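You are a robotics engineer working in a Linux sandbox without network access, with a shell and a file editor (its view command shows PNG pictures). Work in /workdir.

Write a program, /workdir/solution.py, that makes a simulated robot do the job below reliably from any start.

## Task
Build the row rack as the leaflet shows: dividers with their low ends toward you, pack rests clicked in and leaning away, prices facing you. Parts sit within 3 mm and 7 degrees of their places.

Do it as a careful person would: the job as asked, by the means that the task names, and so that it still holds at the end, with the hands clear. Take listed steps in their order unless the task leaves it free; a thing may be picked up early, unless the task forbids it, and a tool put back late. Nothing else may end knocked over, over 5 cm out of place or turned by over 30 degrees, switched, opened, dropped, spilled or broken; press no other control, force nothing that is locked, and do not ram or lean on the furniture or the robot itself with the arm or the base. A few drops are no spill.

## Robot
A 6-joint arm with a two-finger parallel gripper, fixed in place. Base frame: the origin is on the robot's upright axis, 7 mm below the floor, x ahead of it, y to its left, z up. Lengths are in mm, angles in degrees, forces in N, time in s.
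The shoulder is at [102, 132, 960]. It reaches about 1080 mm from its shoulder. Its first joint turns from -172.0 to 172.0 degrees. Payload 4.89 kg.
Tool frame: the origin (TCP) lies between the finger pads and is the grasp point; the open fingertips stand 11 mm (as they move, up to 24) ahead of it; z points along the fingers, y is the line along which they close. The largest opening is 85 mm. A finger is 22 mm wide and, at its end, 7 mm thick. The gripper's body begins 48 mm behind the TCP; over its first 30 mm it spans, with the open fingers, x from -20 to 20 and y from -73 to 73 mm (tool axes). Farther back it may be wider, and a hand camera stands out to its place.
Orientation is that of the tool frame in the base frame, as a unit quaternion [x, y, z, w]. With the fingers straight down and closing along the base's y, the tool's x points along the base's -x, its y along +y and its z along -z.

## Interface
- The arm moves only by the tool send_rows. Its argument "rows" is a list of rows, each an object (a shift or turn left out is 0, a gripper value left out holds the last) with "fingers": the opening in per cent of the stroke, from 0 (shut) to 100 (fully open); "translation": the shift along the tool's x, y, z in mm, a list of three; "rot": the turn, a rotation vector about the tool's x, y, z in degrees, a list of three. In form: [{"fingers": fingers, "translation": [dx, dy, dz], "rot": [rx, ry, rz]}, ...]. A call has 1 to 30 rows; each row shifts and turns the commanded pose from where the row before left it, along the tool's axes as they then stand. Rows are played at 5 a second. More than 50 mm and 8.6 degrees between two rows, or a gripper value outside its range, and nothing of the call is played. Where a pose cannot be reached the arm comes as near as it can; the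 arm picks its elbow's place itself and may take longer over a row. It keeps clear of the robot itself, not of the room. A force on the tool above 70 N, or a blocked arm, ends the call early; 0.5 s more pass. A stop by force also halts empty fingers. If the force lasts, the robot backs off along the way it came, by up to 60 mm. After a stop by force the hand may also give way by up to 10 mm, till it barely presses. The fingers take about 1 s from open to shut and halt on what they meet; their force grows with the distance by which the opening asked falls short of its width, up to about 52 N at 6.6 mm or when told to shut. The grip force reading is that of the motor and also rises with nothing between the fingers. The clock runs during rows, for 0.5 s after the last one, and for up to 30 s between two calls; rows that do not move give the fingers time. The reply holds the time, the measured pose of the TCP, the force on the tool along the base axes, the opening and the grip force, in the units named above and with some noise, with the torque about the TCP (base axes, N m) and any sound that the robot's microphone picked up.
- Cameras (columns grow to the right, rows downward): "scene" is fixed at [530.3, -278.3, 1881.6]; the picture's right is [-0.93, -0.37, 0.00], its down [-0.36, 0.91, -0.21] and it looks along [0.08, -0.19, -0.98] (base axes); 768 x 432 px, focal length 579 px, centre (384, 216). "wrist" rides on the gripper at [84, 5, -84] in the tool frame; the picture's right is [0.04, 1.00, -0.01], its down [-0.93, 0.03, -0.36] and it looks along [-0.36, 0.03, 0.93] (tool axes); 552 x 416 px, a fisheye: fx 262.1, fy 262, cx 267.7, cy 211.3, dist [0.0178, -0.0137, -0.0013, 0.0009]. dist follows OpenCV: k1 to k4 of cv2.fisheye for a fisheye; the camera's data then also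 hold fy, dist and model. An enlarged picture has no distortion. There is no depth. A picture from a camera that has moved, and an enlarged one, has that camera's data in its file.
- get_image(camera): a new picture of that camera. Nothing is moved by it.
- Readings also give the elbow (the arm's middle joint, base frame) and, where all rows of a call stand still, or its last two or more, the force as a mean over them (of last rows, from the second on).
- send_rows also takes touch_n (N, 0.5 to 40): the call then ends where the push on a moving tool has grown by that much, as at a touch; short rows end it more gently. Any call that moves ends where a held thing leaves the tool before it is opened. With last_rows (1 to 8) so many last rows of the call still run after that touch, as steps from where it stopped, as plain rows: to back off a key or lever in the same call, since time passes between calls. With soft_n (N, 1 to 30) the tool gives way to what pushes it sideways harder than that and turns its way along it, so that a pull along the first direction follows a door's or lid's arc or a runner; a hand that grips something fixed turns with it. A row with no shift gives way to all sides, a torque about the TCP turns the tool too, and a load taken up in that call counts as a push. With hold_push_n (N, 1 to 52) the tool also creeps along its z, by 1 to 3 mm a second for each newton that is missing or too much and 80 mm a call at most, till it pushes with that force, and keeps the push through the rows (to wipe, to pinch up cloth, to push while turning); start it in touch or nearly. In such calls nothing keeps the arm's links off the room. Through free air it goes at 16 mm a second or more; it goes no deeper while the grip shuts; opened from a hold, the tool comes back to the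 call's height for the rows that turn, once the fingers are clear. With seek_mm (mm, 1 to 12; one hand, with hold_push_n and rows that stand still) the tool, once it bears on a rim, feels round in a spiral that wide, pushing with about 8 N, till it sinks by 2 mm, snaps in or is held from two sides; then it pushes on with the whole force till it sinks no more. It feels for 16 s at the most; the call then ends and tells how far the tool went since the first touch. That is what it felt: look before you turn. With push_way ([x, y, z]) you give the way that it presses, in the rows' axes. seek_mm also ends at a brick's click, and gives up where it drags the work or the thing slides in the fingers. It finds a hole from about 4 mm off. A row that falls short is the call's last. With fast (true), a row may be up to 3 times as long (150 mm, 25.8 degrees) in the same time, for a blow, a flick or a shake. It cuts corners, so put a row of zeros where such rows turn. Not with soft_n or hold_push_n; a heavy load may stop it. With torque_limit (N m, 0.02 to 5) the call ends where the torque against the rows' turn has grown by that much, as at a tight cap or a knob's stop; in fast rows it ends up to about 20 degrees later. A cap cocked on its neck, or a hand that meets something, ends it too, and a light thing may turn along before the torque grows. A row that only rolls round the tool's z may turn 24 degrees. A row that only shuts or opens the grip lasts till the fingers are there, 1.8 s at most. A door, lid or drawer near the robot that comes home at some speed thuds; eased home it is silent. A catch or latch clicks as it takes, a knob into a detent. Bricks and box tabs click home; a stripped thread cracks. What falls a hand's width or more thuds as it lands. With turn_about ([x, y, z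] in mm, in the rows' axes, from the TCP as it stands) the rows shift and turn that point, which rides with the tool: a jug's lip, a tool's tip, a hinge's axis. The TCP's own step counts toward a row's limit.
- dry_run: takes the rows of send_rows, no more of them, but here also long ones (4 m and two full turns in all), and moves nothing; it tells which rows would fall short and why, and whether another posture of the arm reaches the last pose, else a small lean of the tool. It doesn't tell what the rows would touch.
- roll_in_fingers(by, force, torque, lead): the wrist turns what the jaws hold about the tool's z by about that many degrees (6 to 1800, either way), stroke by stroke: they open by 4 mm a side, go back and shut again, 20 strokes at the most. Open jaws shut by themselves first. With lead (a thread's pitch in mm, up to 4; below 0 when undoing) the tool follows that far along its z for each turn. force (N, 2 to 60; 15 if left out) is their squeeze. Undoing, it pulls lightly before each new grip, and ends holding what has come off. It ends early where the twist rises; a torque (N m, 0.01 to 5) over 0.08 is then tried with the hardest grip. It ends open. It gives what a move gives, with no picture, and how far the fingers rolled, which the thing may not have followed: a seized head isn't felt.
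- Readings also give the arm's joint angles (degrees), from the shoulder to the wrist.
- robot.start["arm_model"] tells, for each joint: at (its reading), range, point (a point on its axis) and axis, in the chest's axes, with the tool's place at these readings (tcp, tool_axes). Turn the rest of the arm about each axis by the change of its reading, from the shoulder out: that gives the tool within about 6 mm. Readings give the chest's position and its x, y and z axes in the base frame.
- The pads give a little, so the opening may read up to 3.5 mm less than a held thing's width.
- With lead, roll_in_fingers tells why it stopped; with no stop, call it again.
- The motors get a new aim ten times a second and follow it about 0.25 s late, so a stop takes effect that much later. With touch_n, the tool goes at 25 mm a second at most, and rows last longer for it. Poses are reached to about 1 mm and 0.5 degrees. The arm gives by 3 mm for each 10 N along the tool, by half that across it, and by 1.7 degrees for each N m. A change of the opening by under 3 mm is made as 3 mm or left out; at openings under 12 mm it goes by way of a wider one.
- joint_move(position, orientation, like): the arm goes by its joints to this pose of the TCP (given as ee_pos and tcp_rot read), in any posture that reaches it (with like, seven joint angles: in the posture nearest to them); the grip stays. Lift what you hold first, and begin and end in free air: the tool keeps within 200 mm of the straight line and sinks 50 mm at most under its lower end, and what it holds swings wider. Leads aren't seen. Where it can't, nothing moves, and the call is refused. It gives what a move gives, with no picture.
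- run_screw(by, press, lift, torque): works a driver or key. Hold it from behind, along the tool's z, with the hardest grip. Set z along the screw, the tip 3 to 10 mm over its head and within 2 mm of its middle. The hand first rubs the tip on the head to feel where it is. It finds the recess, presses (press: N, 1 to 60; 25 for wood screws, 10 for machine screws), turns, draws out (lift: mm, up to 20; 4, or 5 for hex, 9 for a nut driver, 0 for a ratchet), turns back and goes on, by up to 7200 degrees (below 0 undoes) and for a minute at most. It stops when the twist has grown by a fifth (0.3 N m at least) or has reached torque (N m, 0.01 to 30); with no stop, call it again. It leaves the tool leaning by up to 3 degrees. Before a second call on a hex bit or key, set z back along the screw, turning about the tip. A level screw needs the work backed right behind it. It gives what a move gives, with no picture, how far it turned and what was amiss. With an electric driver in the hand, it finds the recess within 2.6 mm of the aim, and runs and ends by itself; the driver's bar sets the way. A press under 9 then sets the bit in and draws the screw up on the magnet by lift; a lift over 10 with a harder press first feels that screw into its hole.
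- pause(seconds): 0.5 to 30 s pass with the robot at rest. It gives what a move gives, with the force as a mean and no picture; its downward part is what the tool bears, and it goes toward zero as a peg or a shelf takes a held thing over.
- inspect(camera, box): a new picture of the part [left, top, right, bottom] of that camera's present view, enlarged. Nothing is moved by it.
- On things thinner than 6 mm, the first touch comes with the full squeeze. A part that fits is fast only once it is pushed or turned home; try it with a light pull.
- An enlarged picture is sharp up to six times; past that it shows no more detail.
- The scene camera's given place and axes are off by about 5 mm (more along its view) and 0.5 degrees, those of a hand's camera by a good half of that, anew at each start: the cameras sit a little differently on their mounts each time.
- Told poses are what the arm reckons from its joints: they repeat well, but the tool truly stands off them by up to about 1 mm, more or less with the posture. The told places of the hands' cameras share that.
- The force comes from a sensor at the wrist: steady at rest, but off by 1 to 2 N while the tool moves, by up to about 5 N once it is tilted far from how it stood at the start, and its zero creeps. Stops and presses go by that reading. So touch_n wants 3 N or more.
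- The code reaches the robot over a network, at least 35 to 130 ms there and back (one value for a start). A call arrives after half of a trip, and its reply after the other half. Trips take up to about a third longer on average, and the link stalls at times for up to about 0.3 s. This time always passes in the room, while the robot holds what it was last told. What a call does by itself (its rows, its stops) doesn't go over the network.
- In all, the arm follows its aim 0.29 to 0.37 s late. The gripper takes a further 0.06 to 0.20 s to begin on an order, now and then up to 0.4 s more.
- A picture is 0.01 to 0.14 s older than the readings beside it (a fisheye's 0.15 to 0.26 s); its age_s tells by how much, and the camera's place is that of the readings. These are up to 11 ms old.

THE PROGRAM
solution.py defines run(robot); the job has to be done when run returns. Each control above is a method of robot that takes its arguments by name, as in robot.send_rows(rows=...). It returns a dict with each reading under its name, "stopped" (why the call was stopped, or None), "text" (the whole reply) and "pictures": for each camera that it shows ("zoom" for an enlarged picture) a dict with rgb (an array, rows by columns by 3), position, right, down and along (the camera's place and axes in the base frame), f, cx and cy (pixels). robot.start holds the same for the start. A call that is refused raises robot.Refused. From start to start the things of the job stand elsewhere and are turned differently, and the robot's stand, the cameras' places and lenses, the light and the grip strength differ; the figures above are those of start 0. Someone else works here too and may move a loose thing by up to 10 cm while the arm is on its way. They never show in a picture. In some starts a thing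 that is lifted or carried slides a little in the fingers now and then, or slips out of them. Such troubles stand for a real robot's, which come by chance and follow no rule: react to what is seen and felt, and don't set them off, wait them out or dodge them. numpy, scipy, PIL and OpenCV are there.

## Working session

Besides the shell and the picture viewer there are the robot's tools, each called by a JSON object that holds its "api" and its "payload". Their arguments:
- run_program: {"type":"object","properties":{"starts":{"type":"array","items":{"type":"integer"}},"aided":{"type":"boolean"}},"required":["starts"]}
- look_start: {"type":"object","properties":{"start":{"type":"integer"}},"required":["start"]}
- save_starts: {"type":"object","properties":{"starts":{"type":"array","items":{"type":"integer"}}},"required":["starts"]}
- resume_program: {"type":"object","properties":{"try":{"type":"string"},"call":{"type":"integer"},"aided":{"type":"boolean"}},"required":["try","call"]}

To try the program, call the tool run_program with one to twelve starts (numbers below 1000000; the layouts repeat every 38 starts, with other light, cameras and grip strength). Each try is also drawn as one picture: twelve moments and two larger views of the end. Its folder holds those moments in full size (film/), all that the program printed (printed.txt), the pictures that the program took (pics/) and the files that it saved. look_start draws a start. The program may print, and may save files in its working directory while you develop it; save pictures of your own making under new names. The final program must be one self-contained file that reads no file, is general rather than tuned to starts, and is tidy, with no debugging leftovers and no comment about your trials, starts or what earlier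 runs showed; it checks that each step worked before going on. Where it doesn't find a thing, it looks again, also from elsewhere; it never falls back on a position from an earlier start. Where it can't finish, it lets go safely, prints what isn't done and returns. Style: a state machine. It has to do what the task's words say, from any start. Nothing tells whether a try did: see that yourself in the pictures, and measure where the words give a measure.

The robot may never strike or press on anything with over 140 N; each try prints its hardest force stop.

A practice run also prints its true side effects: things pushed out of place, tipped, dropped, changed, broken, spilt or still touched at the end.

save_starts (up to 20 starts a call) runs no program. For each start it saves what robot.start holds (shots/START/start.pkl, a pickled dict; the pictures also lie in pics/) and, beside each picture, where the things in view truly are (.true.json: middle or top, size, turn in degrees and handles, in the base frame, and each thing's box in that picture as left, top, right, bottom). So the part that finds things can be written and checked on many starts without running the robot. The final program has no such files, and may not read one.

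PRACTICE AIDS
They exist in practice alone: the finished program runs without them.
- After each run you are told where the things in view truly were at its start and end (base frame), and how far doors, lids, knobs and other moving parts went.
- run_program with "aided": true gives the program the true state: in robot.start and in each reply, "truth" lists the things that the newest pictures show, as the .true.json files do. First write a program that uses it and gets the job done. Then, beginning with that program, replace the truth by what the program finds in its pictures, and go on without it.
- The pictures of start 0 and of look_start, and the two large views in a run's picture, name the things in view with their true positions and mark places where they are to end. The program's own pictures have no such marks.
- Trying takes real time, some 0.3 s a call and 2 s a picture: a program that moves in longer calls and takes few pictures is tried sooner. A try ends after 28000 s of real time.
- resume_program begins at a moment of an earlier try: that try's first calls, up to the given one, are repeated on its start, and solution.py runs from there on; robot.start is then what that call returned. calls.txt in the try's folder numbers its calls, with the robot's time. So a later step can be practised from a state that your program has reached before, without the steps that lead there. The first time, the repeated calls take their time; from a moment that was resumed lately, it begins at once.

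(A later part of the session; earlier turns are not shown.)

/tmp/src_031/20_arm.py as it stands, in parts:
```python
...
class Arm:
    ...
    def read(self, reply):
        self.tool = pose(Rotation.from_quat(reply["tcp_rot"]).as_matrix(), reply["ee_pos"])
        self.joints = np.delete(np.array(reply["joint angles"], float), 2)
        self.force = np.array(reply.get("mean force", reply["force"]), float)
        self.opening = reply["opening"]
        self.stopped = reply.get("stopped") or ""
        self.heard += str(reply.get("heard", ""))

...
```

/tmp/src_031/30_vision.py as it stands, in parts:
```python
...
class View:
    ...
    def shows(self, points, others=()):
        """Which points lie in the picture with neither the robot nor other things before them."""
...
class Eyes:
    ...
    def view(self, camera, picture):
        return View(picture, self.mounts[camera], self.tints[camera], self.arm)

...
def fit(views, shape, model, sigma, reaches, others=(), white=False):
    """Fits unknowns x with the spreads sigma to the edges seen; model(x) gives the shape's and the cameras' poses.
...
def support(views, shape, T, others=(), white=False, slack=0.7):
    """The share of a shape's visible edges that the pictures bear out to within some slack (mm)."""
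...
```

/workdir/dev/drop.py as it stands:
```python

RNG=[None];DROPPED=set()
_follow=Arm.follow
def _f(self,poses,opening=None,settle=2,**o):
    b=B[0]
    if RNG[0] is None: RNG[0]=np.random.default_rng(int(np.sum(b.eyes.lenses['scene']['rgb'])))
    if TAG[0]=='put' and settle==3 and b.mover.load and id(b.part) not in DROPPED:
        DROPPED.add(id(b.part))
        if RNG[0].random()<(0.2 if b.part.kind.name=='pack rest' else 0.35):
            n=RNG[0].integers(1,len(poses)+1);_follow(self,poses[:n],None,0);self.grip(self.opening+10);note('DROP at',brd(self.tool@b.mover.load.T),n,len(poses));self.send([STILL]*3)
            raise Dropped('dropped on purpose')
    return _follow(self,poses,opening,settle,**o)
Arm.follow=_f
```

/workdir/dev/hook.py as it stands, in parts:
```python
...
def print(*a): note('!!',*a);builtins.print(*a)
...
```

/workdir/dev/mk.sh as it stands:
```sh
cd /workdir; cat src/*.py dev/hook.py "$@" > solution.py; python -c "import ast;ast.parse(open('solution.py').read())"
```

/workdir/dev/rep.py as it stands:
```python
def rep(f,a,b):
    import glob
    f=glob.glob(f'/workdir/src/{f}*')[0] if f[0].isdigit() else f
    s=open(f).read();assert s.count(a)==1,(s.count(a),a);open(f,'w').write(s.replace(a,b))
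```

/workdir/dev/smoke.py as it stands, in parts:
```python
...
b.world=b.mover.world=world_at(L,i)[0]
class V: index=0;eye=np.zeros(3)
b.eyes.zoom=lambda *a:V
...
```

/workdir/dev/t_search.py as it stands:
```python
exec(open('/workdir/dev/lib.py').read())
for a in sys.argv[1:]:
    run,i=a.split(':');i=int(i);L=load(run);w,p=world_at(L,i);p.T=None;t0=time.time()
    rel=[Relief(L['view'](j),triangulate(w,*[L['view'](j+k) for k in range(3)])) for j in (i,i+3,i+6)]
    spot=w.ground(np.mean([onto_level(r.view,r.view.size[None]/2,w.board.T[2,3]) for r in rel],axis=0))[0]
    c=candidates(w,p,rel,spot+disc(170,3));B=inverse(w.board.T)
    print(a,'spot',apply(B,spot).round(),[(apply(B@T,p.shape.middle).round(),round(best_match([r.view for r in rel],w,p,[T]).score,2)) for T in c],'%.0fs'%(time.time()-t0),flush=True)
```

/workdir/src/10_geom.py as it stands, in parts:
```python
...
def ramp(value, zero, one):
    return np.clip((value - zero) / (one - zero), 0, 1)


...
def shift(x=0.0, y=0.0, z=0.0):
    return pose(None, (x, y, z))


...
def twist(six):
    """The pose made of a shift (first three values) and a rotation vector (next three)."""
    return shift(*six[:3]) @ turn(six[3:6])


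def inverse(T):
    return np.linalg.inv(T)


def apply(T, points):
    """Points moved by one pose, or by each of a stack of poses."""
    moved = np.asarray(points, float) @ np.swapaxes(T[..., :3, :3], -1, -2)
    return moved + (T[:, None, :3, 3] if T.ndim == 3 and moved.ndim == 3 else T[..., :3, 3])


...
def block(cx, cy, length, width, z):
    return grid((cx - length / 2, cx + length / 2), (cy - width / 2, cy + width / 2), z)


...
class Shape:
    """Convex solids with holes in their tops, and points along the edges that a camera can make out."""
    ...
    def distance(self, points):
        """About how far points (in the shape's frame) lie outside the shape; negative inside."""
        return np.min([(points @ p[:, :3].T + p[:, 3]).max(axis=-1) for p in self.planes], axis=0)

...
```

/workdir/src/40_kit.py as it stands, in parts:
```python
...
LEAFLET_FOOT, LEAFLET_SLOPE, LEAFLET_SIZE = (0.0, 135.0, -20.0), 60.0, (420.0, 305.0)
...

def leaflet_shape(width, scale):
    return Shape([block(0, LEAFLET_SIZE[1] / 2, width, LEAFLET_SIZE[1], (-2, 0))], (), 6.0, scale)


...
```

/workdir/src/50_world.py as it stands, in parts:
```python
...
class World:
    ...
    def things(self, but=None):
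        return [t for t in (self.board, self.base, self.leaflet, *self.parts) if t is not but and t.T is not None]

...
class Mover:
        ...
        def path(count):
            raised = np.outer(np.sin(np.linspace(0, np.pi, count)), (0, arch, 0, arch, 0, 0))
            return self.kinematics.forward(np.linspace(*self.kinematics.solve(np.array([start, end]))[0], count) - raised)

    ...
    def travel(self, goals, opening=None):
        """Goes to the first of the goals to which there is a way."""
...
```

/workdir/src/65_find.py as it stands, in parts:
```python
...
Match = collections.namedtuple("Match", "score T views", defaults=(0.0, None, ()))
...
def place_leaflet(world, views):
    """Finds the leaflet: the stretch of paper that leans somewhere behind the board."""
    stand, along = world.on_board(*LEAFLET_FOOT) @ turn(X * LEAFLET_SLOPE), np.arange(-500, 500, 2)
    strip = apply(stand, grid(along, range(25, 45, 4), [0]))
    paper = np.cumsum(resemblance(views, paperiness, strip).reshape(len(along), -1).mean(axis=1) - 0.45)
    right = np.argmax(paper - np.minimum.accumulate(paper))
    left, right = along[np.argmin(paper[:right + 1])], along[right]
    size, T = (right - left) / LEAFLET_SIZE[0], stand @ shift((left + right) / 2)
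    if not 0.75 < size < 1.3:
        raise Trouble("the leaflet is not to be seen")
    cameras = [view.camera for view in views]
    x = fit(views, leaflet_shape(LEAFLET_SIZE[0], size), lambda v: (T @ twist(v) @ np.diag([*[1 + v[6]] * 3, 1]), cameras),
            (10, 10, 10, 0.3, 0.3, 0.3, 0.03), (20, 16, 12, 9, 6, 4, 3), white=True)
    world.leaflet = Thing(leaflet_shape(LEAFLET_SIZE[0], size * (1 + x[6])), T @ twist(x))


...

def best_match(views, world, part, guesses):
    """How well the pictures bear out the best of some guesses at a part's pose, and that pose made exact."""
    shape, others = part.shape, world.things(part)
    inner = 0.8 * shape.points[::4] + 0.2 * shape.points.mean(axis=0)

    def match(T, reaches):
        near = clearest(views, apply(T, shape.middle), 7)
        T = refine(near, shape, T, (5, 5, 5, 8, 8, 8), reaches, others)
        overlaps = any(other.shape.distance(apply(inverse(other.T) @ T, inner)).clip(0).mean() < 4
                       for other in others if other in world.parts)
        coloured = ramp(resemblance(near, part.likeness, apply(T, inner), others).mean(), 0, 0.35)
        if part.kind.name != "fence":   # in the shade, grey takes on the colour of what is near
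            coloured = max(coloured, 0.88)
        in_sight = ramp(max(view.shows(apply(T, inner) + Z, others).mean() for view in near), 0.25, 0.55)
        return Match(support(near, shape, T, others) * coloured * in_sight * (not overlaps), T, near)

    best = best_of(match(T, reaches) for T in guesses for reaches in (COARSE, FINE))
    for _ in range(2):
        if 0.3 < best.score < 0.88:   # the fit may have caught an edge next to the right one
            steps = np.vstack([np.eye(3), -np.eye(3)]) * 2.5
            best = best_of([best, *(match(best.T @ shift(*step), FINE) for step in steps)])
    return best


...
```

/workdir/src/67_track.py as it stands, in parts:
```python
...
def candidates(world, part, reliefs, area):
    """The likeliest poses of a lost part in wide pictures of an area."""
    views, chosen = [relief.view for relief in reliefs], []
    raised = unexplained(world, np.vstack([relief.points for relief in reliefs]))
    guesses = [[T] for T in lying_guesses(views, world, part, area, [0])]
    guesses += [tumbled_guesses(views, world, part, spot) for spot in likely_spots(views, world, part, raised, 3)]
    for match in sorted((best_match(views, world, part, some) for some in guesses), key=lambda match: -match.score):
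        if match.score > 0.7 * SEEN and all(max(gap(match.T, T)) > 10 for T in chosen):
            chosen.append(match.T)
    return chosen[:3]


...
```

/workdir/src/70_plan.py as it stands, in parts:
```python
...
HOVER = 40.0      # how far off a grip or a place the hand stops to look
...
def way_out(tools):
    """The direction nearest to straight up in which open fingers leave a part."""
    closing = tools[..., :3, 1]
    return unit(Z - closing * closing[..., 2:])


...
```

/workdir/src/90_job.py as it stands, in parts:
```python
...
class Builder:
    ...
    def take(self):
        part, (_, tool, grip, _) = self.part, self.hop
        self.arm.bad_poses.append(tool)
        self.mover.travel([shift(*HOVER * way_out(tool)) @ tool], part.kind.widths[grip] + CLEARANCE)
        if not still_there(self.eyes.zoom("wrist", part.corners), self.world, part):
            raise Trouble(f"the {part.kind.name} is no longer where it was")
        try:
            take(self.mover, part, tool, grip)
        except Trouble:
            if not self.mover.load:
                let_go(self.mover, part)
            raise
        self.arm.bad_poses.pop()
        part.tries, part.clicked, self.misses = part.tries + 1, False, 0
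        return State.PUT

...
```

```bash
cd /workdir && cat dev/cases.py dev/tr.sh dev/s.sh; grep -n "\[36[3-5], \|\[37[2-4]" runs/033_start76016/trace.txt | head; awk '$1>1330 && $1<1800' runs/033_start76016/trace.txt | grep -v '#' | cut -c1-170 | head -5;  grep -v '#' runs/033_start76016/trace.txt | tail -120 | cut -c1-150
```

```text
exec(open('/workdir/dev/lib.py').read())
ims=[]
for a in sys.argv[1:]:
    run,i=a.split(':');i=int(i);L=load(run);w,p=world_at(L,i);k=w.parts.index(p);w=world_at(L,i+3)[0];p=w.parts[k];t=w.terrain();B=inverse(w.board.T)
    print(a,p.kind.name,'centre',apply(B@p.T,p.kind.centre).round(),'normal',(B@p.T)[:3,1])
    ims.append(cv2.resize(draw(L['view'](i),[p],gain=.7,text=a),(330,330)))
    h=t.levels[0];c=t.cells(apply(t.into,p.middle));h=np.pad(h,100,mode='edge')[c[0]:c[0]+200,c[1]:c[1]+200]
    ims.append(cv2.resize(cv2.applyColorMap(np.clip((h.T[::-1]+30)*4,0,255).astype('u1'),cv2.COLORMAP_TURBO),(330,330),interpolation=0))
mont(ims,'/tmp/m.png',4)
# tr.sh run from to [all] : trace between two robot times
awk -v a=$2 -v b=$3 '$1>=a && $1<=b' /workdir/runs/$1*/trace.txt | grep -vE "^ *[0-9.]+ [A-Z]+ [0-9]* real" | (if [ -z "$4" ]; then grep -vE '#|host|still|off place'; else cat; fi) | sed -E 's/np.float64//g; s/array//g; s/vs guess.*//; s/ +/ /g; s/stopped in row/st/' | cut -c1-130
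# summary of a run's traces
for d in /workdir/runs/$1*; do echo "== ${d##*/} $(grep -c 'took' $d/trace.txt) takes $(grep 'peak MB' $d/trace.txt)"; grep -E '!!|DROP|Error|dry' $d/trace.txt | cut -c1-130 | awk '{k=$0; sub(/^ *[0-9.]+/,"",k); if(k!=p) print; p=k}' | head -${2:-14}; done
941:2652.1   match 0.90 [363, 364, 365] [ 144.  -113.7  -13.5    0.9  130.   122.9] vs guess [ 0.1  1.3 -0.3  3.2  0.  -0.4]
968:2791.5   match 0.86 [372, 373, 374] [ 133.2 -115.2  -16.1    1.1  124.8  128.1] vs guess [-0.6 -1.3 -0.6 -1.5  0.8 -0.3]
1339.8   match 0.58 [222, 223, 224] [   3.  -140.8  -14.7   -3.6 -120.6  128. ] vs guess [-0.7  0.   1.   4.1  1.8 -1.2]
1348.8   match 0.65 [225, 226, 227] [   1.5 -146.4  -35.3   57.9   -1.3   -4.7] vs guess [ -0.3 -20.9   7.1 -33.5  -1.8  -2. ]
1348.8 JUDGE 8 real 2056
1348.8 !! JUDGE: it can't be seen which face of the fence has the price
1348.8 CHOOSE 8 real 2056
3235.1 !! TAKE: the fingers met something on the way to the part
3235.1 CHOOSE 9 real 4633
3235.1 LOCATE 9 real 4633
3243.6   match 0.91 [410, 411, 412] [ 143.7 -115.   -14.3    0.3  128.5  124.8] vs guess [ 0.2  0.5  0.1  1.7 -0.1 -0.5]
3243.6 JUDGE 9 real 4640
3243.6   price 51.8
3243.6 PLAN 9 real 4640
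3243.6   plan 213 grip 477 w 43 cost 80 tilt 48 -> stop [ -96. -141.   29.] tilt 42 6.6s
3243.6   drag None 14.3s
3243.6 TAKE 9 real 4661
3271.0   still True 413 0.87
3278.7 !! TAKE: the fingers met something on the way to the part
3278.7 CHOOSE 9 real 4682
3278.7 LOCATE 9 real 4682
3287.1   match 0.89 [414, 415, 416] [ 143.8 -115.2  -14.7    0.3  128.   125.2] vs guess [-0.1  0.1 -0.2  1.2 -0.  -0.6]
3287.1 JUDGE 9 real 4689
3287.1   price 54.7
3287.1 PLAN 9 real 4689
3287.1   plan 253 grip 477 w 43 cost 80 tilt 48 -> stop [ -96. -141.   29.] tilt 42 6.8s
3287.1   drag (59, array([144.1, -93.3,  11.6]), array([-145.9,  -93.3,   11.6]), np.float64(0.0)) 14.4s
3287.1 DRAG 9 real 4710
3343.7 CHOOSE 9 real 4770
3343.7 LOCATE 9 real 4770
3351.4   match 0.96 [417, 418, 419] [-136.4 -110.5  -15.3    0.5  125.4  127.4] vs guess [-9.8 -0.6  4.8 -0.9 -0.3 -0.6]
3351.4 JUDGE 9 real 4778
3351.4   price 57.1
3351.4 PLAN 9 real 4778
3351.4   drag (4, array([-135.9,  -88.6,   11.6]), array([-145.9,  -93.6,   11.6]), np.float64(0.0)) 15.0s
3351.4 DRAG 9 real 4793
3377.9 CHOOSE 9 real 4809
3377.9 LOCATE 9 real 4809
3385.8   match 0.95 [420, 421, 422] [-145.3 -114.1  -14.9    0.8  126.   127.3] vs guess [-1.1 -0.1  1.5 -0.6  0.1 -0.3]
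3385.8 JUDGE 9 real 4816
3385.8   price 60.0
3385.8 PLAN 9 real 4816
3385.8   plan 169 grip 478 w 43 cost 80 tilt 48 -> stop [-139. -141.   29.] tilt 42 7.0s
3385.8   drag None 15.3s
3385.8 TAKE 9 real 4839
3414.8   still True 423 0.69
3422.5 !! TAKE: the fingers met something on the way to the part
3422.5 CHOOSE 9 real 4859
3422.5 LOCATE 9 real 4859
3431.1   match 0.97 [424, 425, 426] [-145.2 -113.7  -16.1    1.5  125.6  128.5] vs guess [-0.  -1.3  0.4 -1.3  0.1  0.5]
3431.1 JUDGE 9 real 4866
3431.1   price 63.0
3431.1 PLAN 9 real 4866
3431.1   plan 208 grip 478 w 43 cost 80 tilt 48 -> stop [-139. -141.   29.] tilt 42 6.9s
3431.1   drag None 14.8s
3431.1 TAKE 9 real 4888
3459.5   still True 427 0.83
3467.3 !! TAKE: the fingers met something on the way to the part
3467.3 CHOOSE 9 real 4909
3467.3 LOCATE 9 real 4909
3476.1   match 0.92 [428, 429, 430] [-145.2 -113.6  -16.5   -1.5 -125.5 -128.9] vs guess [ 0.  -1.8  0.1 -1.5  0.2  0.7]
3476.1 JUDGE 9 real 4917
3476.1   price 66.0
3476.1 PLAN 9 real 4917
3476.1   plan 248 grip 478 w 43 cost 80 tilt 48 -> stop [-139. -141.   29.] tilt 42 7.2s
3476.1   drag None 15.1s
3476.1 TAKE 9 real 4939
3504.6   still True 431 0.82
3513.9 !! TAKE: the fingers met something on the way to the part
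3513.9 CHOOSE 9 real 4961
3513.9 LOCATE 9 real 4961
3522.5   match 0.90 [432, 433, 434] [-145.2 -113.5  -16.3   -1.5 -125.7 -128.9] vs guess [-0.  -1.5  0.1 -1.4 -0.1  0.7]
3522.5 JUDGE 9 real 4969
3522.5   price 69.0
3522.5 PLAN 9 real 4969
3522.5   plan 287 grip 478 w 43 cost 80 tilt 48 -> stop [-139. -141.   29.] tilt 42 6.4s
3522.5   drag None 13.5s
3522.5 TAKE 9 real 4989
3548.9   still True 435 0.80
3558.0 !! TAKE: the fingers did not close on the part
3558.0 CHOOSE 9 real 5008
3558.0 LOCATE 9 real 5008
3567.0   match 0.94 [436, 437, 438] [-145.  -113.4  -16.2   -1.4 -125.6 -128.8] vs guess [-0.2 -1.4  0.1 -1.4  0.1  0.7]
3567.0 JUDGE 9 real 5016
3567.0   price 72.0
3567.0 PLAN 9 real 5016
3567.0   plan 327 grip 478 w 43 cost 80 tilt 48 -> stop [-139. -141.   29.] tilt 42 5.9s
3567.0   drag (59, array([-144.8,  -91.5,   11.6]), array([145.2, -91.5,  11.6]), np.float64(0.0)) 12.5s
3567.0 DRAG 9 real 5035
3622.7 CHOOSE 9 real 5094
3622.7 LOCATE 9 real 5094
3630.3   match 0.88 [439, 440, 441] [ 132.1 -114.1  -14.1    0.8  128.9  123.6] vs guess [12.9  0.6 -0.8  2.4 -0.8 -0.6]
3630.3 JUDGE 9 real 5101
3630.3   price 75.0
3630.3 PLAN 9 real 5101
3630.3   drag (3, array([132.7, -92.2,  11.6]), array([142.7, -92.2,  11.6]), np.float64(0.0)) 13.4s
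3630.3 DRAG 9 real 5114
3654.9 CHOOSE 9 real 5131
3654.9 LOCATE 9 real 5131
3662.7   match 0.86 [442, 443, 444] [ 141.4 -114.8  -15.8    0.4  125.8  127.6] vs guess [ 0.7 -1.1 -0.7 -0.8  0.7 -0.4]
3662.7 JUDGE 9 real 5139
3662.7   price 78.0
3662.7 PLAN 9 real 5139
3662.7   drag (3, array([141.7, -92.9,  11.6]), array([146.7, -87.9,  11.6]), np.float64(0.0)) 13.8s
3662.7 DRAG 9 real 5153
3688.4 CHOOSE 9 real 5168
3688.4 LOCATE 9 real 5168
3696.1   match 0.89 [445, 446, 447] [ 145.6 -109.1  -15.     0.7  129.   124.2] vs guess [ 0.8 -0.2  0.7  2.1 -0.2 -0.4]
3696.1 JUDGE 9 real 5176
3696.1   price 80.9
3696.1 PLAN 9 real 5176
3696.1   drag (2, array([146. , -87.2,  11.6]), array([146. , -92.2,  11.6]), np.float64(0.0)) 14.2s
3696.1 DRAG 9 real 5190
3721.7 CHOOSE 9 real 5204
3721.7 INSPECT  real 5204
3730.9   host True [448, 449, 450] [0.91 0.91 0.58] [-0.4 -0.3  0.   0.  -0.   0. ]
3730.9   match 0.84 [448, 449, 450] [98.9 18.4 -9.6 -0.2  0.1 -0.2] vs guess [ 0.4  0.3  0.4  2.8  0.1 -0.1]
3730.9   match 0.89 [448, 449, 450] [  0.1  18.4 -10.   -0.2  -0.5  -0.9] vs guess [ 1.   0.2 -0.   2.9 -0.5 -0.8]
3730.9   match 0.86 [448, 449, 450] [-99.7  19.   -9.5   0.1  -0.2  -0.1] vs guess [ 0.6  0.6  0.5  3.1 -0.3 -0. ]
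3730.9   match 0.86 [448, 449, 450] [-150.3    3.9   -9.4   -2.5   -1.5   90.3] vs guess [0.4 0.3 0.5 0.5 0.6 0.4]
3730.9   match 0.85 [448, 449, 450] [148.8   4.1 -10.1  -2.   -2.2  90.7] vs guess [ 1.1 -0.6 -0.2  0.3 -0.2  0.8]
3730.9   match 0.71 [448, 449, 450] [50.   3.4 -9.9 -0.4 -0.4 90. ] vs guess [ 0.2 -1.2  0.   2.5 -0.   0.1]
3730.9   match 0.89 [448, 449, 450] [-49.9   4.1  -9.8   2.2   2.1  89.4] vs guess [ 0.7 -0.7  0.1  5.8 -0.1 -0.5]
3730.9   match 0.93 [448, 449, 450] [-99.8 -50.8 -10.2  -0.6  -0.1   0.2] vs guess [ 0.5 -0.2 -0.3  2.4 -0.2  0.3]
3730.9 FINISH  real 5217
3730.9 !! Not fitted: fence, fence
3741.7 peak MB 290 cpu 1424.547731889
```

```bash
cd /workdir && python - <<'E'
exec(open('dev/rep.py').read())
rep('65','''        in_sight = ramp(max(view.shows(apply(T, inner) + Z, others).mean() for view in near), 0.25, 0.55)
        return Match(support(near, shape, T, others) * coloured * in_sight * (not overlaps), T, near)
''','''        shares = [view.shows(apply(T, part.kind.bulk[::3]) + Z, others).mean() for view in near]
        twice_in_sight = ramp(sorted([0, 0, *shares])[-2], 0.2, 0.5)
        return Match(support(near, shape, T, others) * coloured * twice_in_sight * (not overlaps), T, near)
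''')
rep('67','return chosen[:3]','return chosen[:4]')
E
grep -n '!!' runs/033_start76009/trace.txt | awk '{k=$0; sub(/^[0-9]+: *[0-9.]+/,"",k); if(k!=p) print; p=k}' | head -30; cat dev/t_plan2.py
```

```text
89: 243.5 !! PLAN: there is no way to take the pack rest home
175: 477.0 !! PUT: dropped on purpose
259: 816.0 !! PLAN: there is no way to take the divider home
281: 863.2 !! PUT: dropped on purpose
352:1151.8 !! TAKE: the fingers did not close on the part
379:1201.7 !! TAKE: the fingers met something on the way to the part
669:1836.4 !! PUT: dropped on purpose
689:1904.0 !! PLAN: there is no way to take the divider home
799:2190.9 !! PUT: the divider did not go in
974:2553.3 !! PLAN: there is no way to take the divider home
990:2581.4 !! PUT: dropped on purpose
1035:2706.0 !! PUT: the fence did not go in
1494:3477.5 !! PUT: dropped on purpose
1499:3484.4 !! JUDGE: it can't be seen which face of the fence has the price
1520:3516.9 !! PUT: the fence did not go in
1921:4103.4 !! PLAN: there is no way to take the pack rest home
1951:4245.8 !! TAKE: the divider is no longer where it was
1954:4245.8 !! LOCATE: there is no clear way for the arm
2045:4367.2 !! Not fitted: pack rest, divider, divider, fence, fence
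exec(open('/workdir/dev/lib.py').read())
# plans the whole job from the world as it was logged after the stock
for d in sorted(glob.glob('runs/'+sys.argv[1])):
    if not os.path.exists(d+'/log.pkl'): continue
    L=load(d[5:]);arm=L['arm'];idx=[i for i,e in enumerate(L['log']) if e['tag']=='locate']
    if not idx: continue
    w,_=world_at(L,idx[0]);line=d[-2:];t0=time.time()
    for p in w.parts:
        if p.T is None: line+=' NONE';continue
        txt=' '+p.kind.name[0]
        for hops in range(1,6):
            hop=plan_hop(arm,w,p)
            if hop.cost>AWKWARD and p.kind.lies(p.T):
                tr=plan_drag(arm,w,p,hop.cost-20)
                if tr is not None:
                    txt+='>DRAG(%.0f,%d)'%(hop.cost,len(tr));p.T=w.terrain(p).settled(p.kind,shift(z=20)@tr[-1]@inverse(tr[0])@p.T);continue
            if hop.place is None: txt+=' FAIL';p.T=None;hops=9;break
            g,pl=hop.grip,hop.place;c2=grip_costs(arm,w.terrain(p),p.kind,pl.T,True)[g]
            txt+='>%.0f/%.0f/%.0f'%(hop.cost,p.kind.costs[g],c2)+('T' if not pl.depth else '');p.T=pl.T
            if pl in p.homes: p.home=pl;break
        if hops>2 or (hops>1 and p.kind.name!='pack rest') or hop.cost>30: line+=txt
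    print(line,'%.0fs'%(time.time()-t0),flush=True)
```

```bash
cd /workdir && (timeout 500 python dev/t_plan2.py '033_start76009' > /tmp/a1.txt 2>&1 & sh dev/mk.sh; timeout 560 python dev/smoke.py 030_start38027:187 > /tmp/a2.txt 2>&1; wait); cat /tmp/a1.txt /tmp/a2.txt; grep -vE '#|CHOOSE|LOCATE|JUDGE' /tmp/smoke/trace.txt | cut -c1-140 | head -60; sed -n 1935,1962p runs/033_start76009/trace.txt | cut -c1-220
```

```text
09 p>DRAG(inf,7)>9/18/4T>7/13/9>0/0/13 p>10/16/8>30/0/1 81s
The rack is built.
   0.0 PLAN 7 real 1
   0.0   drag (34, array([  -5.4, -109.1,   11.4]), array([144.6, -94.1,  11.4]), np.float64(-0.0)) 17.9s
   0.0 DRAG 7 real 19
  26.1 PLAN 7 real 19
  26.1   plan 57 grip 476 w 44 cost 80 tilt 48 -> stop [209. -84.  29.] tilt 42 4.5s
  26.1   drag None 15.5s
  26.1 TAKE 7 real 39
  37.5   took [-3.3  0.  -3.   0.   0.   0. ]
  37.5 PUT 7 real 39
  49.3   lower True [ 0.  0.  0. -0.  0.  0.]
  51.9   off place [ 0.  0.  0. -0.  0.  0.]
  51.9 PLAN 7 real 39
  51.9   plan 7 grip 3 w 4 cost 0 tilt 50 -> home [-101.  -52.  -10.] tilt 40 0.7s
  51.9 TAKE 7 real 40
  62.7   took [-0.  0. -0.  0.  0.  0.]
  62.7 PUT 7 real 40
  74.3   lower True [-0. -0. -0.  0.  0.  0.]
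  76.7   off place [-0. -0. -0.  0.  0.  0.]
  76.7 PLAN 8 real 41
  76.7   plan 0 grip 12 w 4 cost 0 tilt 1 -> home [  0. -52. -10.] tilt 0 1.3s
  76.7 TAKE 8 real 42
  89.6   took [ 0.  0. -0.  0. -0.  0.]
  89.6 PUT 8 real 42
  97.6   lower True [-0. -0. -0.  0. -0.  0.]
 100.2   off place [-0. -0. -0.  0. -0.  0.]
 100.2 PLAN 9 real 42
 100.2   plan 0 grip 12 w 4 cost 0 tilt 0 -> home [101. -52. -10.] tilt 0 1.3s
 100.2 TAKE 9 real 43
 108.2   took [-0.  0.  0.  0.  0.  0.]
 108.2 PUT 9 real 43
 116.2   lower True [-0. -0. -0.  0. -0. -0.]
 118.6   off place [-0. -0. -0.  0. -0. -0.]
 118.6 INSPECT  real 44
 123.7 FINISH  real 44
 123.7 !! The rack is built.
4200.1   match 0.00 [660, 663, 666] [-52.1 -37.5   3.   89.7   1.6   1.2] vs guess [-2.1  0.8  0.1 -0.3  1.4 -0.2]
4200.1   match 0.00 [660, 663, 666] [-60.5 -32.9   1.6  88.5   1.4   0.5] vs guess [ 3.8 -0.6  0.8 -1.5  0.8 -0.6]
4200.1   match 0.00 [660, 663, 666] [-73.  -26.3   4.6  91.6   0.1   1.3] vs guess [1.5 2.4 0.5 1.5 0.5 0.8]
4200.1   match 0.34 [660, 663, 666] [-46.2 -40.8   4.3 -47.6 -93.5  90.3] vs guess [-0.7 -2.1  0.  -0.2  1.6 -3.2]
4200.1   match 0.25 [660, 663, 666] [-78.1 -18.5   0.2  88.2  -7.2  -0.8] vs guess [ 0.1 -2.   1.2 -1.5  2.5  4.2]
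4200.1   match 0.24 [660, 663, 666] [-53.9 -35.7   6.  -59.1 -93.3  86.6] vs guess [ 0.7 -3.8  1.  -5.5 -0.9  2. ]
4200.1   match 0.55 [660, 663, 666] [201.3 -10.  -17.2 -59.2 -43.3  72. ] vs guess [  0.5 -38.2   8.  -72.   -2.8  -1.3]
4200.1   match 0.63 [660, 663, 666] [ 86.9 265.3 120.3 -16.5 -88.1 121.1] vs guess [ 12.6  -8.8  -0.2 -55.6  12.6 163.2]
4200.1   match 0.41 [660, 663, 666] [-186.7  -13.7   36.7   42.  -105.7   79.3] vs guess [  34.9   16.1   62.5   -1.4 -122.5   17.9]
4236.8   match 0.78 [669, 670, 671] [ 71.4 263.1 126.1  61.8  -5.5 -16.9] vs guess [  12.8   -0.6   10.8   18.    14.6 -169.6]
4236.8 JUDGE 3 real 5927
4236.8 PLAN 3 real 5927
4236.8   plan 119 grip 165 w 4 cost 0 tilt 48 -> home [ 52.   3. -10.] tilt 0 0.5s
4236.8   drag None 3.3s
4236.8 TAKE 3 real 5931
4245.8   still False 672 0.33
4245.8 !! TAKE: the divider is no longer where it was
4245.8 CHOOSE 3 real 5936
4245.8 LOCATE 3 real 5936
4245.8 !! LOCATE: there is no clear way for the arm
4245.8 WITHDRAW 3 real 5936
4254.2 CHOOSE 3 real 5941
4254.2 LOCATE 3 real 5941
4254.2 !! LOCATE: there is no clear way for the arm
4254.2 WITHDRAW 3 real 5941
4259.4 CHOOSE 3 real 5944
4259.4 LOCATE 3 real 5944
4259.4 !! LOCATE: there is no clear way for the arm
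```

```bash
cd /workdir && python - <<'E'
exec(open('dev/rep.py').read())
rep('40','''def leaflet_shape(width, scale):
    return Shape([block(0, LEAFLET_SIZE[1] / 2, width, LEAFLET_SIZE[1], (-2, 0))], (), 6.0, scale)
''','''def leaflet_shape(width, scale, backing=40.0):
    return Shape([block(0, LEAFLET_SIZE[1] / 2, width, LEAFLET_SIZE[1], (-backing, 0))], (), 6.0, scale)
''')
rep('65','''    cameras = [view.camera for view in views]
    x = fit(views, leaflet_shape(LEAFLET_SIZE[0], size), lambda v: (T @ twist(v) @ np.diag([*[1 + v[6]] * 3, 1]), cameras),
''','''    sheet, cameras = leaflet_shape(LEAFLET_SIZE[0], size, 2), [view.camera for view in views]
    x = fit(views, sheet, lambda v: (T @ twist(v) @ np.diag([*[1 + v[6]] * 3, 1]), cameras),
''')
rep('65','''def best_match(views, world, part, guesses):
    """How well the pictures bear out the best of some guesses at a part's pose, and that pose made exact."""
    shape, others = part.shape, world.things(part)
    inner = 0.8 * shape.points[::4] + 0.2 * shape.points.mean(axis=0)
''','''def collides(world, part, points):
    """Whether points of a part reach through the leaflet, or lie where another part already is."""
    distances = {other: other.shape.distance(apply(inverse(other.T), points)) for other in world.things(part)}
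    taken = any(distance.clip(0).mean() < 4 for other, distance in distances.items() if other in world.parts)
    return taken or distances[world.leaflet].min() < -6


def best_match(views, world, part, guesses):
    """How well the pictures bear out the best of some guesses at a part's pose, and that pose made exact."""
    shape, others = part.shape, world.things(part)
    inner = 0.8 * shape.points[::4] + 0.2 * shape.points.mean(axis=0)
''')
rep('65','''        overlaps = any(other.shape.distance(apply(inverse(other.T) @ T, inner)).clip(0).mean() < 4
                       for other in others if other in world.parts)
''','''        if collides(world, part, apply(T, inner)):
            return Match(0.0, T, near)
''')
rep('65',' * twice_in_sight * (not overlaps), T',' * twice_in_sight, T')
rep('90','''        self.arm.bad_poses.append(tool)
        self.mover.travel([shift(*HOVER * way_out(tool))''','''        part.tries += 1
        self.arm.bad_poses.append(tool)
        self.mover.travel([shift(*HOVER * way_out(tool))''')
rep('90','''        part.tries, part.clicked, self.misses = part.tries + 1, False, 0
''','''        part.clicked, self.misses = False, 0
''')
E
sed -i 's/^class V: index/for p in b.world.parts[:3]: p.clicked=bool(p.home)\nclass V: index/' dev/smoke.py
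(timeout 500 python dev/t_search.py 033_start76027:134 033_start76009:153 033_start76009:660 > /tmp/a1.txt 2>&1 & sh dev/mk.sh; timeout 560 python dev/smoke.py 030_start38027:187 > /tmp/a2.txt 2>&1; wait); cat /tmp/a1.txt /tmp/a2.txt; grep -vE '#|CHOOSE|LOCATE|JUDGE' /tmp/smoke/trace.txt | cut -c1-140 | head -60
```

```text
033_start76027:134 spot [-110.  -22.    0.] [(array([-98., -33.,   2.]), np.float64(0.8)), (array([-100.,   27.,    5.]), np.float64(0.61)), (array([-98., -33.,   5.]), np.float64(0.58)), (array([-108.,  -49.,    4.]), np.float64(0.57))] 37s
033_start76009:153 spot [-85.  -3.   0.] [(array([-129., -107.,  -11.]), np.float64(0.7)), (array([-128., -108.,  -11.]), np.float64(0.64)), (array([-300.,  -67.,  -12.]), np.float64(0.63)), (array([-126.,  -93.,   -9.]), np.float64(0.57))] 26s
033_start76009:660 spot [-104.  -51.    0.] [(array([151.,   0.,  24.]), np.float64(0.57)), (array([-105.,   26.,    6.]), np.float64(0.19)), (array([ 6., 27.,  8.]), np.float64(0.27)), (array([ 1., 26.,  3.]), np.float64(0.18))] 34s
Traceback (most recent call last):
  File "/workdir/dev/smoke.py", line 35, in <module>
    b.run()
    ~~~~~^^
  File "solution.py", line 1985, in run
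  File "solution.py", line 2280, in _m
  File "solution.py", line 2104, in slide
  File "solution.py", line 1924, in slide_base
  File "solution.py", line 1696, in close_on
  File "solution.py", line 414, in grip
  File "solution.py", line 355, in send
  File "solution.py", line 2265, in f
  File "/workdir/dev/smoke.py", line 16, in send_rows
    o=r['fingers']*.85;s.o=max(o,b.part.kind.widths[b.hop.grip]) if o<s.o and len(rows)==1 else o
                           ~~~^^^^^^^^^^^^^^^^^^^^^^^^^^^^^^^^^^
ValueError: The truth value of an array with more than one element is ambiguous. Use a.any() or a.all()
   0.0 PLAN 7 real 1
   0.0 SLIDE 7 real 1
```

```bash
cd /workdir && sed -i 's/s.o=max(o,b.part.kind.widths\[b.hop.grip\]) if/s.o=(o+12 if o>0 else 3.9) if/' dev/smoke.py; timeout 560 python dev/smoke.py 030_start38027:187 ; grep -vE '#|CHOOSE|LOCATE|JUDGE' /tmp/smoke/trace.txt | cut -c1-140 | head -60
```

```text
The rack is built.
   0.0 PLAN 7 real 1
   0.0 SLIDE 7 real 1
  15.3 PLAN 7 real 1
  15.3   drag (7, array([  -5.4, -109.1,   11.4]), array([ -5.4, -79.1,  11.4]), np.float64(-0.0)) 9.0s
  15.3 DRAG 7 real 10
  30.9 PLAN 7 real 10
  30.9   plan 0 grip 464 w 44 cost 79 tilt 0 -> stop [209. -40.  29.] tilt 90 3.2s
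  30.9 TAKE 7 real 13
  39.9   took [-0.   0.  -5.2  0.   0.   0. ]
  39.9 PUT 7 real 13
  53.8   lower True [ 0. -0. -0. -0.  0. -0.]
  56.2   off place [ 0. -0. -0. -0.  0. -0.]
  56.2 PLAN 7 real 13
  56.2   plan 8 grip 2 w 4 cost 0 tilt 50 -> home [-101.  -52.  -10.] tilt 40 0.6s
  56.2 TAKE 7 real 14
  69.7   took [-0.  0.  0.  0. -0.  0.]
  69.7 PUT 7 real 14
  82.8   lower True [-0. -0. -0. -0.  0. -0.]
  85.2   off place [-0. -0. -0. -0.  0. -0.]
  85.2 PLAN 8 real 14
  85.2   plan 0 grip 12 w 4 cost 0 tilt 1 -> home [  0. -52. -10.] tilt 0 0.9s
  85.2 TAKE 8 real 15
  93.6   took [ 0.  0. -0.  0. -0.  0.]
  93.6 PUT 8 real 15
 101.8   lower True [-0. -0. -0.  0. -0. -0.]
 104.4   off place [-0. -0. -0.  0. -0. -0.]
 104.4 PLAN 9 real 16
 104.4   plan 0 grip 12 w 4 cost 0 tilt 0 -> home [101. -52. -10.] tilt 0 0.9s
 104.4 TAKE 9 real 16
 112.6   took [0. 0. 0. 0. 0. 0.]
 112.6 PUT 9 real 16
 120.8   lower True [-0. -0. -0.  0. -0. -0.]
 123.2   off place [-0. -0. -0.  0. -0. -0.]
 123.2 SLIDE  real 17
 138.0 INSPECT  real 17
 143.1 FINISH  real 17
 143.1 !! The rack is built.
```

```bash
cd /workdir && sh dev/mk.sh dev/drop.py
```

```text
(no output)
```

{"api": "run_program", "payload": {"starts": [76000,76003,76007,76009,76016,76020,76023,76027,76028,76035,76036,76037]}}

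```text
start 76000: the simulator could not run this start; take another

start 76003: the simulator could not run this start; take another

start 76007: the simulator could not run this start; take another

start 76009: the simulator could not run this start; take another

start 76016: the simulator could not run this start; take another

start 76020: the simulator could not run this start; take another

start 76023: the simulator could not run this start; take another

start 76027: the simulator could not run this start; take another

start 76028: the simulator could not run this start; take another

start 76035: the simulator could not run this start; take another

start 76036: the simulator could not run this start; take another

start 76037: the simulator could not run this start; take another
```

```bash
cd /workdir; ls runs | tail -20; df -h /workdir /tmp; du -sh runs; free -m; ps aux --sort=-rss | head -5; ls -la runs/036*/ 2>/dev/null | head -30
```

```text
033_start76023
033_start76027
033_start76028
033_start76035
033_start76036
033_start76037
034_start76000
035_start76000
036_start76000
036_start76003
036_start76007
036_start76009
036_start76016
036_start76020
036_start76023
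036_start76027
036_start76028
036_start76035
036_start76036
036_start76037
Filesystem      Size  Used Avail Use% Mounted on
/dev/vda        252G   12G   70G  15% /
/dev/vda        252G   12G   70G  15% /
9.7G	runs
               total        used        free      shared  buff/cache   available
Mem:            3984         385        3092          13         771        3599
Swap:              0           0           0
USER       PID %CPU %MEM    VSZ   RSS TTY      STAT START   TIME COMMAND
root         1  0.4  0.3  67968 15432 ?        S<Ll 12:13   2:40 /process_api --firecracker-init --addr 0.0.0.0:2024 --max-ws-buffer-size 32768 --block-local-connections --log-vsock-port 5002 --control-vsock-port 5001 --listen-vsock-port 2024 --tcp-readiness-only --auth-required
agent    11323  0.0  0.1   7112  4196 ?        R    22:01   0:00 ps aux --sort=-rss
agent      449  0.0  0.0   6240  3756 ?        Ss   12:13   0:00 bash /dev/fd/3
runs/036_start76000/:
total 24372
drwxr-xr-x  4 agent agent     4096 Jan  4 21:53 .
drwxr-xr-x 99 agent agent     4096 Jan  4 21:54 ..
drwxr-xr-x  2 agent agent    12288 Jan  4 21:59 .link
drwxr-xr-x  2 agent agent     4096 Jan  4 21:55 pics
-rw-r--r--  1 agent agent 24803041 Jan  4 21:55 pics.bin
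-rw-r--r--  1 agent agent        0 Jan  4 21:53 printed.txt
-rw-r--r--  1 agent agent   117406 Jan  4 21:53 solution.py
-rw-r--r--  1 agent agent     2009 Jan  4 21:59 trace.txt

runs/036_start76003/:
total 23824
drwxr-xr-x  4 agent agent     4096 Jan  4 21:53 .
drwxr-xr-x 99 agent agent     4096 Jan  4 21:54 ..
drwxr-xr-x  2 agent agent    12288 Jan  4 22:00 .link
drwxr-xr-x  2 agent agent     4096 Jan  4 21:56 pics
-rw-r--r--  1 agent agent 24240457 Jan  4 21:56 pics.bin
-rw-r--r--  1 agent agent        0 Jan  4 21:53 printed.txt
-rw-r--r--  1 agent agent   117406 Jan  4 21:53 solution.py
-rw-r--r--  1 agent agent     2015 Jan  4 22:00 trace.txt

runs/036_start76007/:
total 21544
drwxr-xr-x  4 agent agent     4096 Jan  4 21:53 .
drwxr-xr-x 99 agent agent     4096 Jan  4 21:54 ..
drwxr-xr-x  2 agent agent    12288 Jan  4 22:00 .link
drwxr-xr-x  2 agent agent     4096 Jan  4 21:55 pics
-rw-r--r--  1 agent agent 21909537 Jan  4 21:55 pics.bin
-rw-r--r--  1 agent agent        0 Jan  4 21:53 printed.txt
```

```bash
cd /workdir && for d in runs/036*; do echo "$d $(ls $d | tr '\n' ' ') $(stat -c %y $d/trace.txt | cut -c12-19) $(wc -l < $d/trace.txt) $(tail -1 $d/trace.txt | cut -c1-80)"; cat $d/printed.txt | tail -3; done; grep -h 'peak MB' runs/033*/trace.txt; dmesg 2>/dev/null | tail -5
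```

```text
runs/036_start76000 pics pics.bin printed.txt solution.py trace.txt  21:59:55 21  134.1 LOCATE 0 real 401
runs/036_start76003 pics pics.bin printed.txt solution.py trace.txt  22:00:56 21  142.0 LOCATE 0 real 439
runs/036_start76007 pics pics.bin printed.txt solution.py trace.txt  22:00:37 21  140.0 LOCATE 0 real 433
runs/036_start76009 pics pics.bin printed.txt solution.py trace.txt  22:01:06 21  134.7 LOCATE 0 real 438
runs/036_start76016 pics pics.bin printed.txt solution.py trace.txt  22:00:28 21  135.4 LOCATE 0 real 433
runs/036_start76020 pics pics.bin printed.txt solution.py trace.txt  22:01:12 21  135.7 LOCATE 0 real 427
runs/036_start76023 pics pics.bin printed.txt solution.py trace.txt  22:00:51 21  140.9 LOCATE 0 real 429
runs/036_start76027 pics pics.bin printed.txt solution.py trace.txt  22:00:08 21  141.3 LOCATE 0 real 415
runs/036_start76028 pics pics.bin printed.txt solution.py trace.txt  22:01:09 21  134.0 LOCATE 0 real 415
runs/036_start76035 pics pics.bin printed.txt solution.py trace.txt  22:01:12 21  131.7 LOCATE 0 real 420
runs/036_start76036 pics pics.bin printed.txt solution.py trace.txt  22:01:06 21  131.8 LOCATE 0 real 420
runs/036_start76037 pics pics.bin printed.txt solution.py trace.txt  22:01:01 21  133.8 LOCATE 0 real 442
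2512.0 peak MB 288 cpu 931.463789437
1607.9 peak MB 283 cpu 477.409153488
2451.8 peak MB 287 cpu 680.806168769
4376.3 peak MB 293 cpu 1167.855273779
3741.7 peak MB 290 cpu 1424.547731889
1968.7 peak MB 283 cpu 619.532347876
1442.2 peak MB 275 cpu 409.902909788
2979.2 peak MB 272 cpu 869.115007853
1087.0 peak MB 275 cpu 201.743786605
 959.7 peak MB 275 cpu 190.121283567
1787.1 peak MB 265 cpu 539.944156826
1050.7 peak MB 277 cpu 182.773828789
```

```bash
cd /workdir && for r in 033_start76000 033_start76020 033_start76037 036_start76000 036_start76020 036_start76037; do echo $r; grep -E 'STOCK|LOCATE' runs/$r/trace.txt | head -2; python - <<E
import glob,os,numpy as np
t=np.sort([os.path.getmtime(f) for f in glob.glob('runs/$r/pics/*.png')]);print(len(t),'largest gaps',np.sort(np.diff(t))[-3:].round(),'last picture to trace end',round(os.path.getmtime('runs/$r/trace.txt')-t[-1]))
E
done
```

```text
033_start76000
  22.3 STOCK  real 31
  74.0 LOCATE 0 real 434
331 largest gaps [0. 0. 0.] last picture to trace end 1799094393
033_start76020
  23.6 STOCK  real 30
  75.0 LOCATE 0 real 428
310 largest gaps [0. 0. 0.] last picture to trace end 1799093500
033_start76037
  22.5 STOCK  real 29
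  73.0 LOCATE 0 real 427
178 largest gaps [0. 0. 0.] last picture to trace end 1799092055
036_start76000
  24.3 STOCK  real 23
 134.1 LOCATE 0 real 401
61 largest gaps [0. 0. 0.] last picture to trace end 1799099995
036_start76020
  25.9 STOCK  real 32
 135.7 LOCATE 0 real 427
61 largest gaps [0. 0. 0.] last picture to trace end 1799100073
036_start76037
  25.0 STOCK  real 27
 133.8 LOCATE 0 real 442
61 largest gaps [0. 0. 0.] last picture to trace end 1799100062
```

```bash
cd /workdir && rm -rf runs/036*/pics runs/036*/pics.bin
```

```text
(no output)
```

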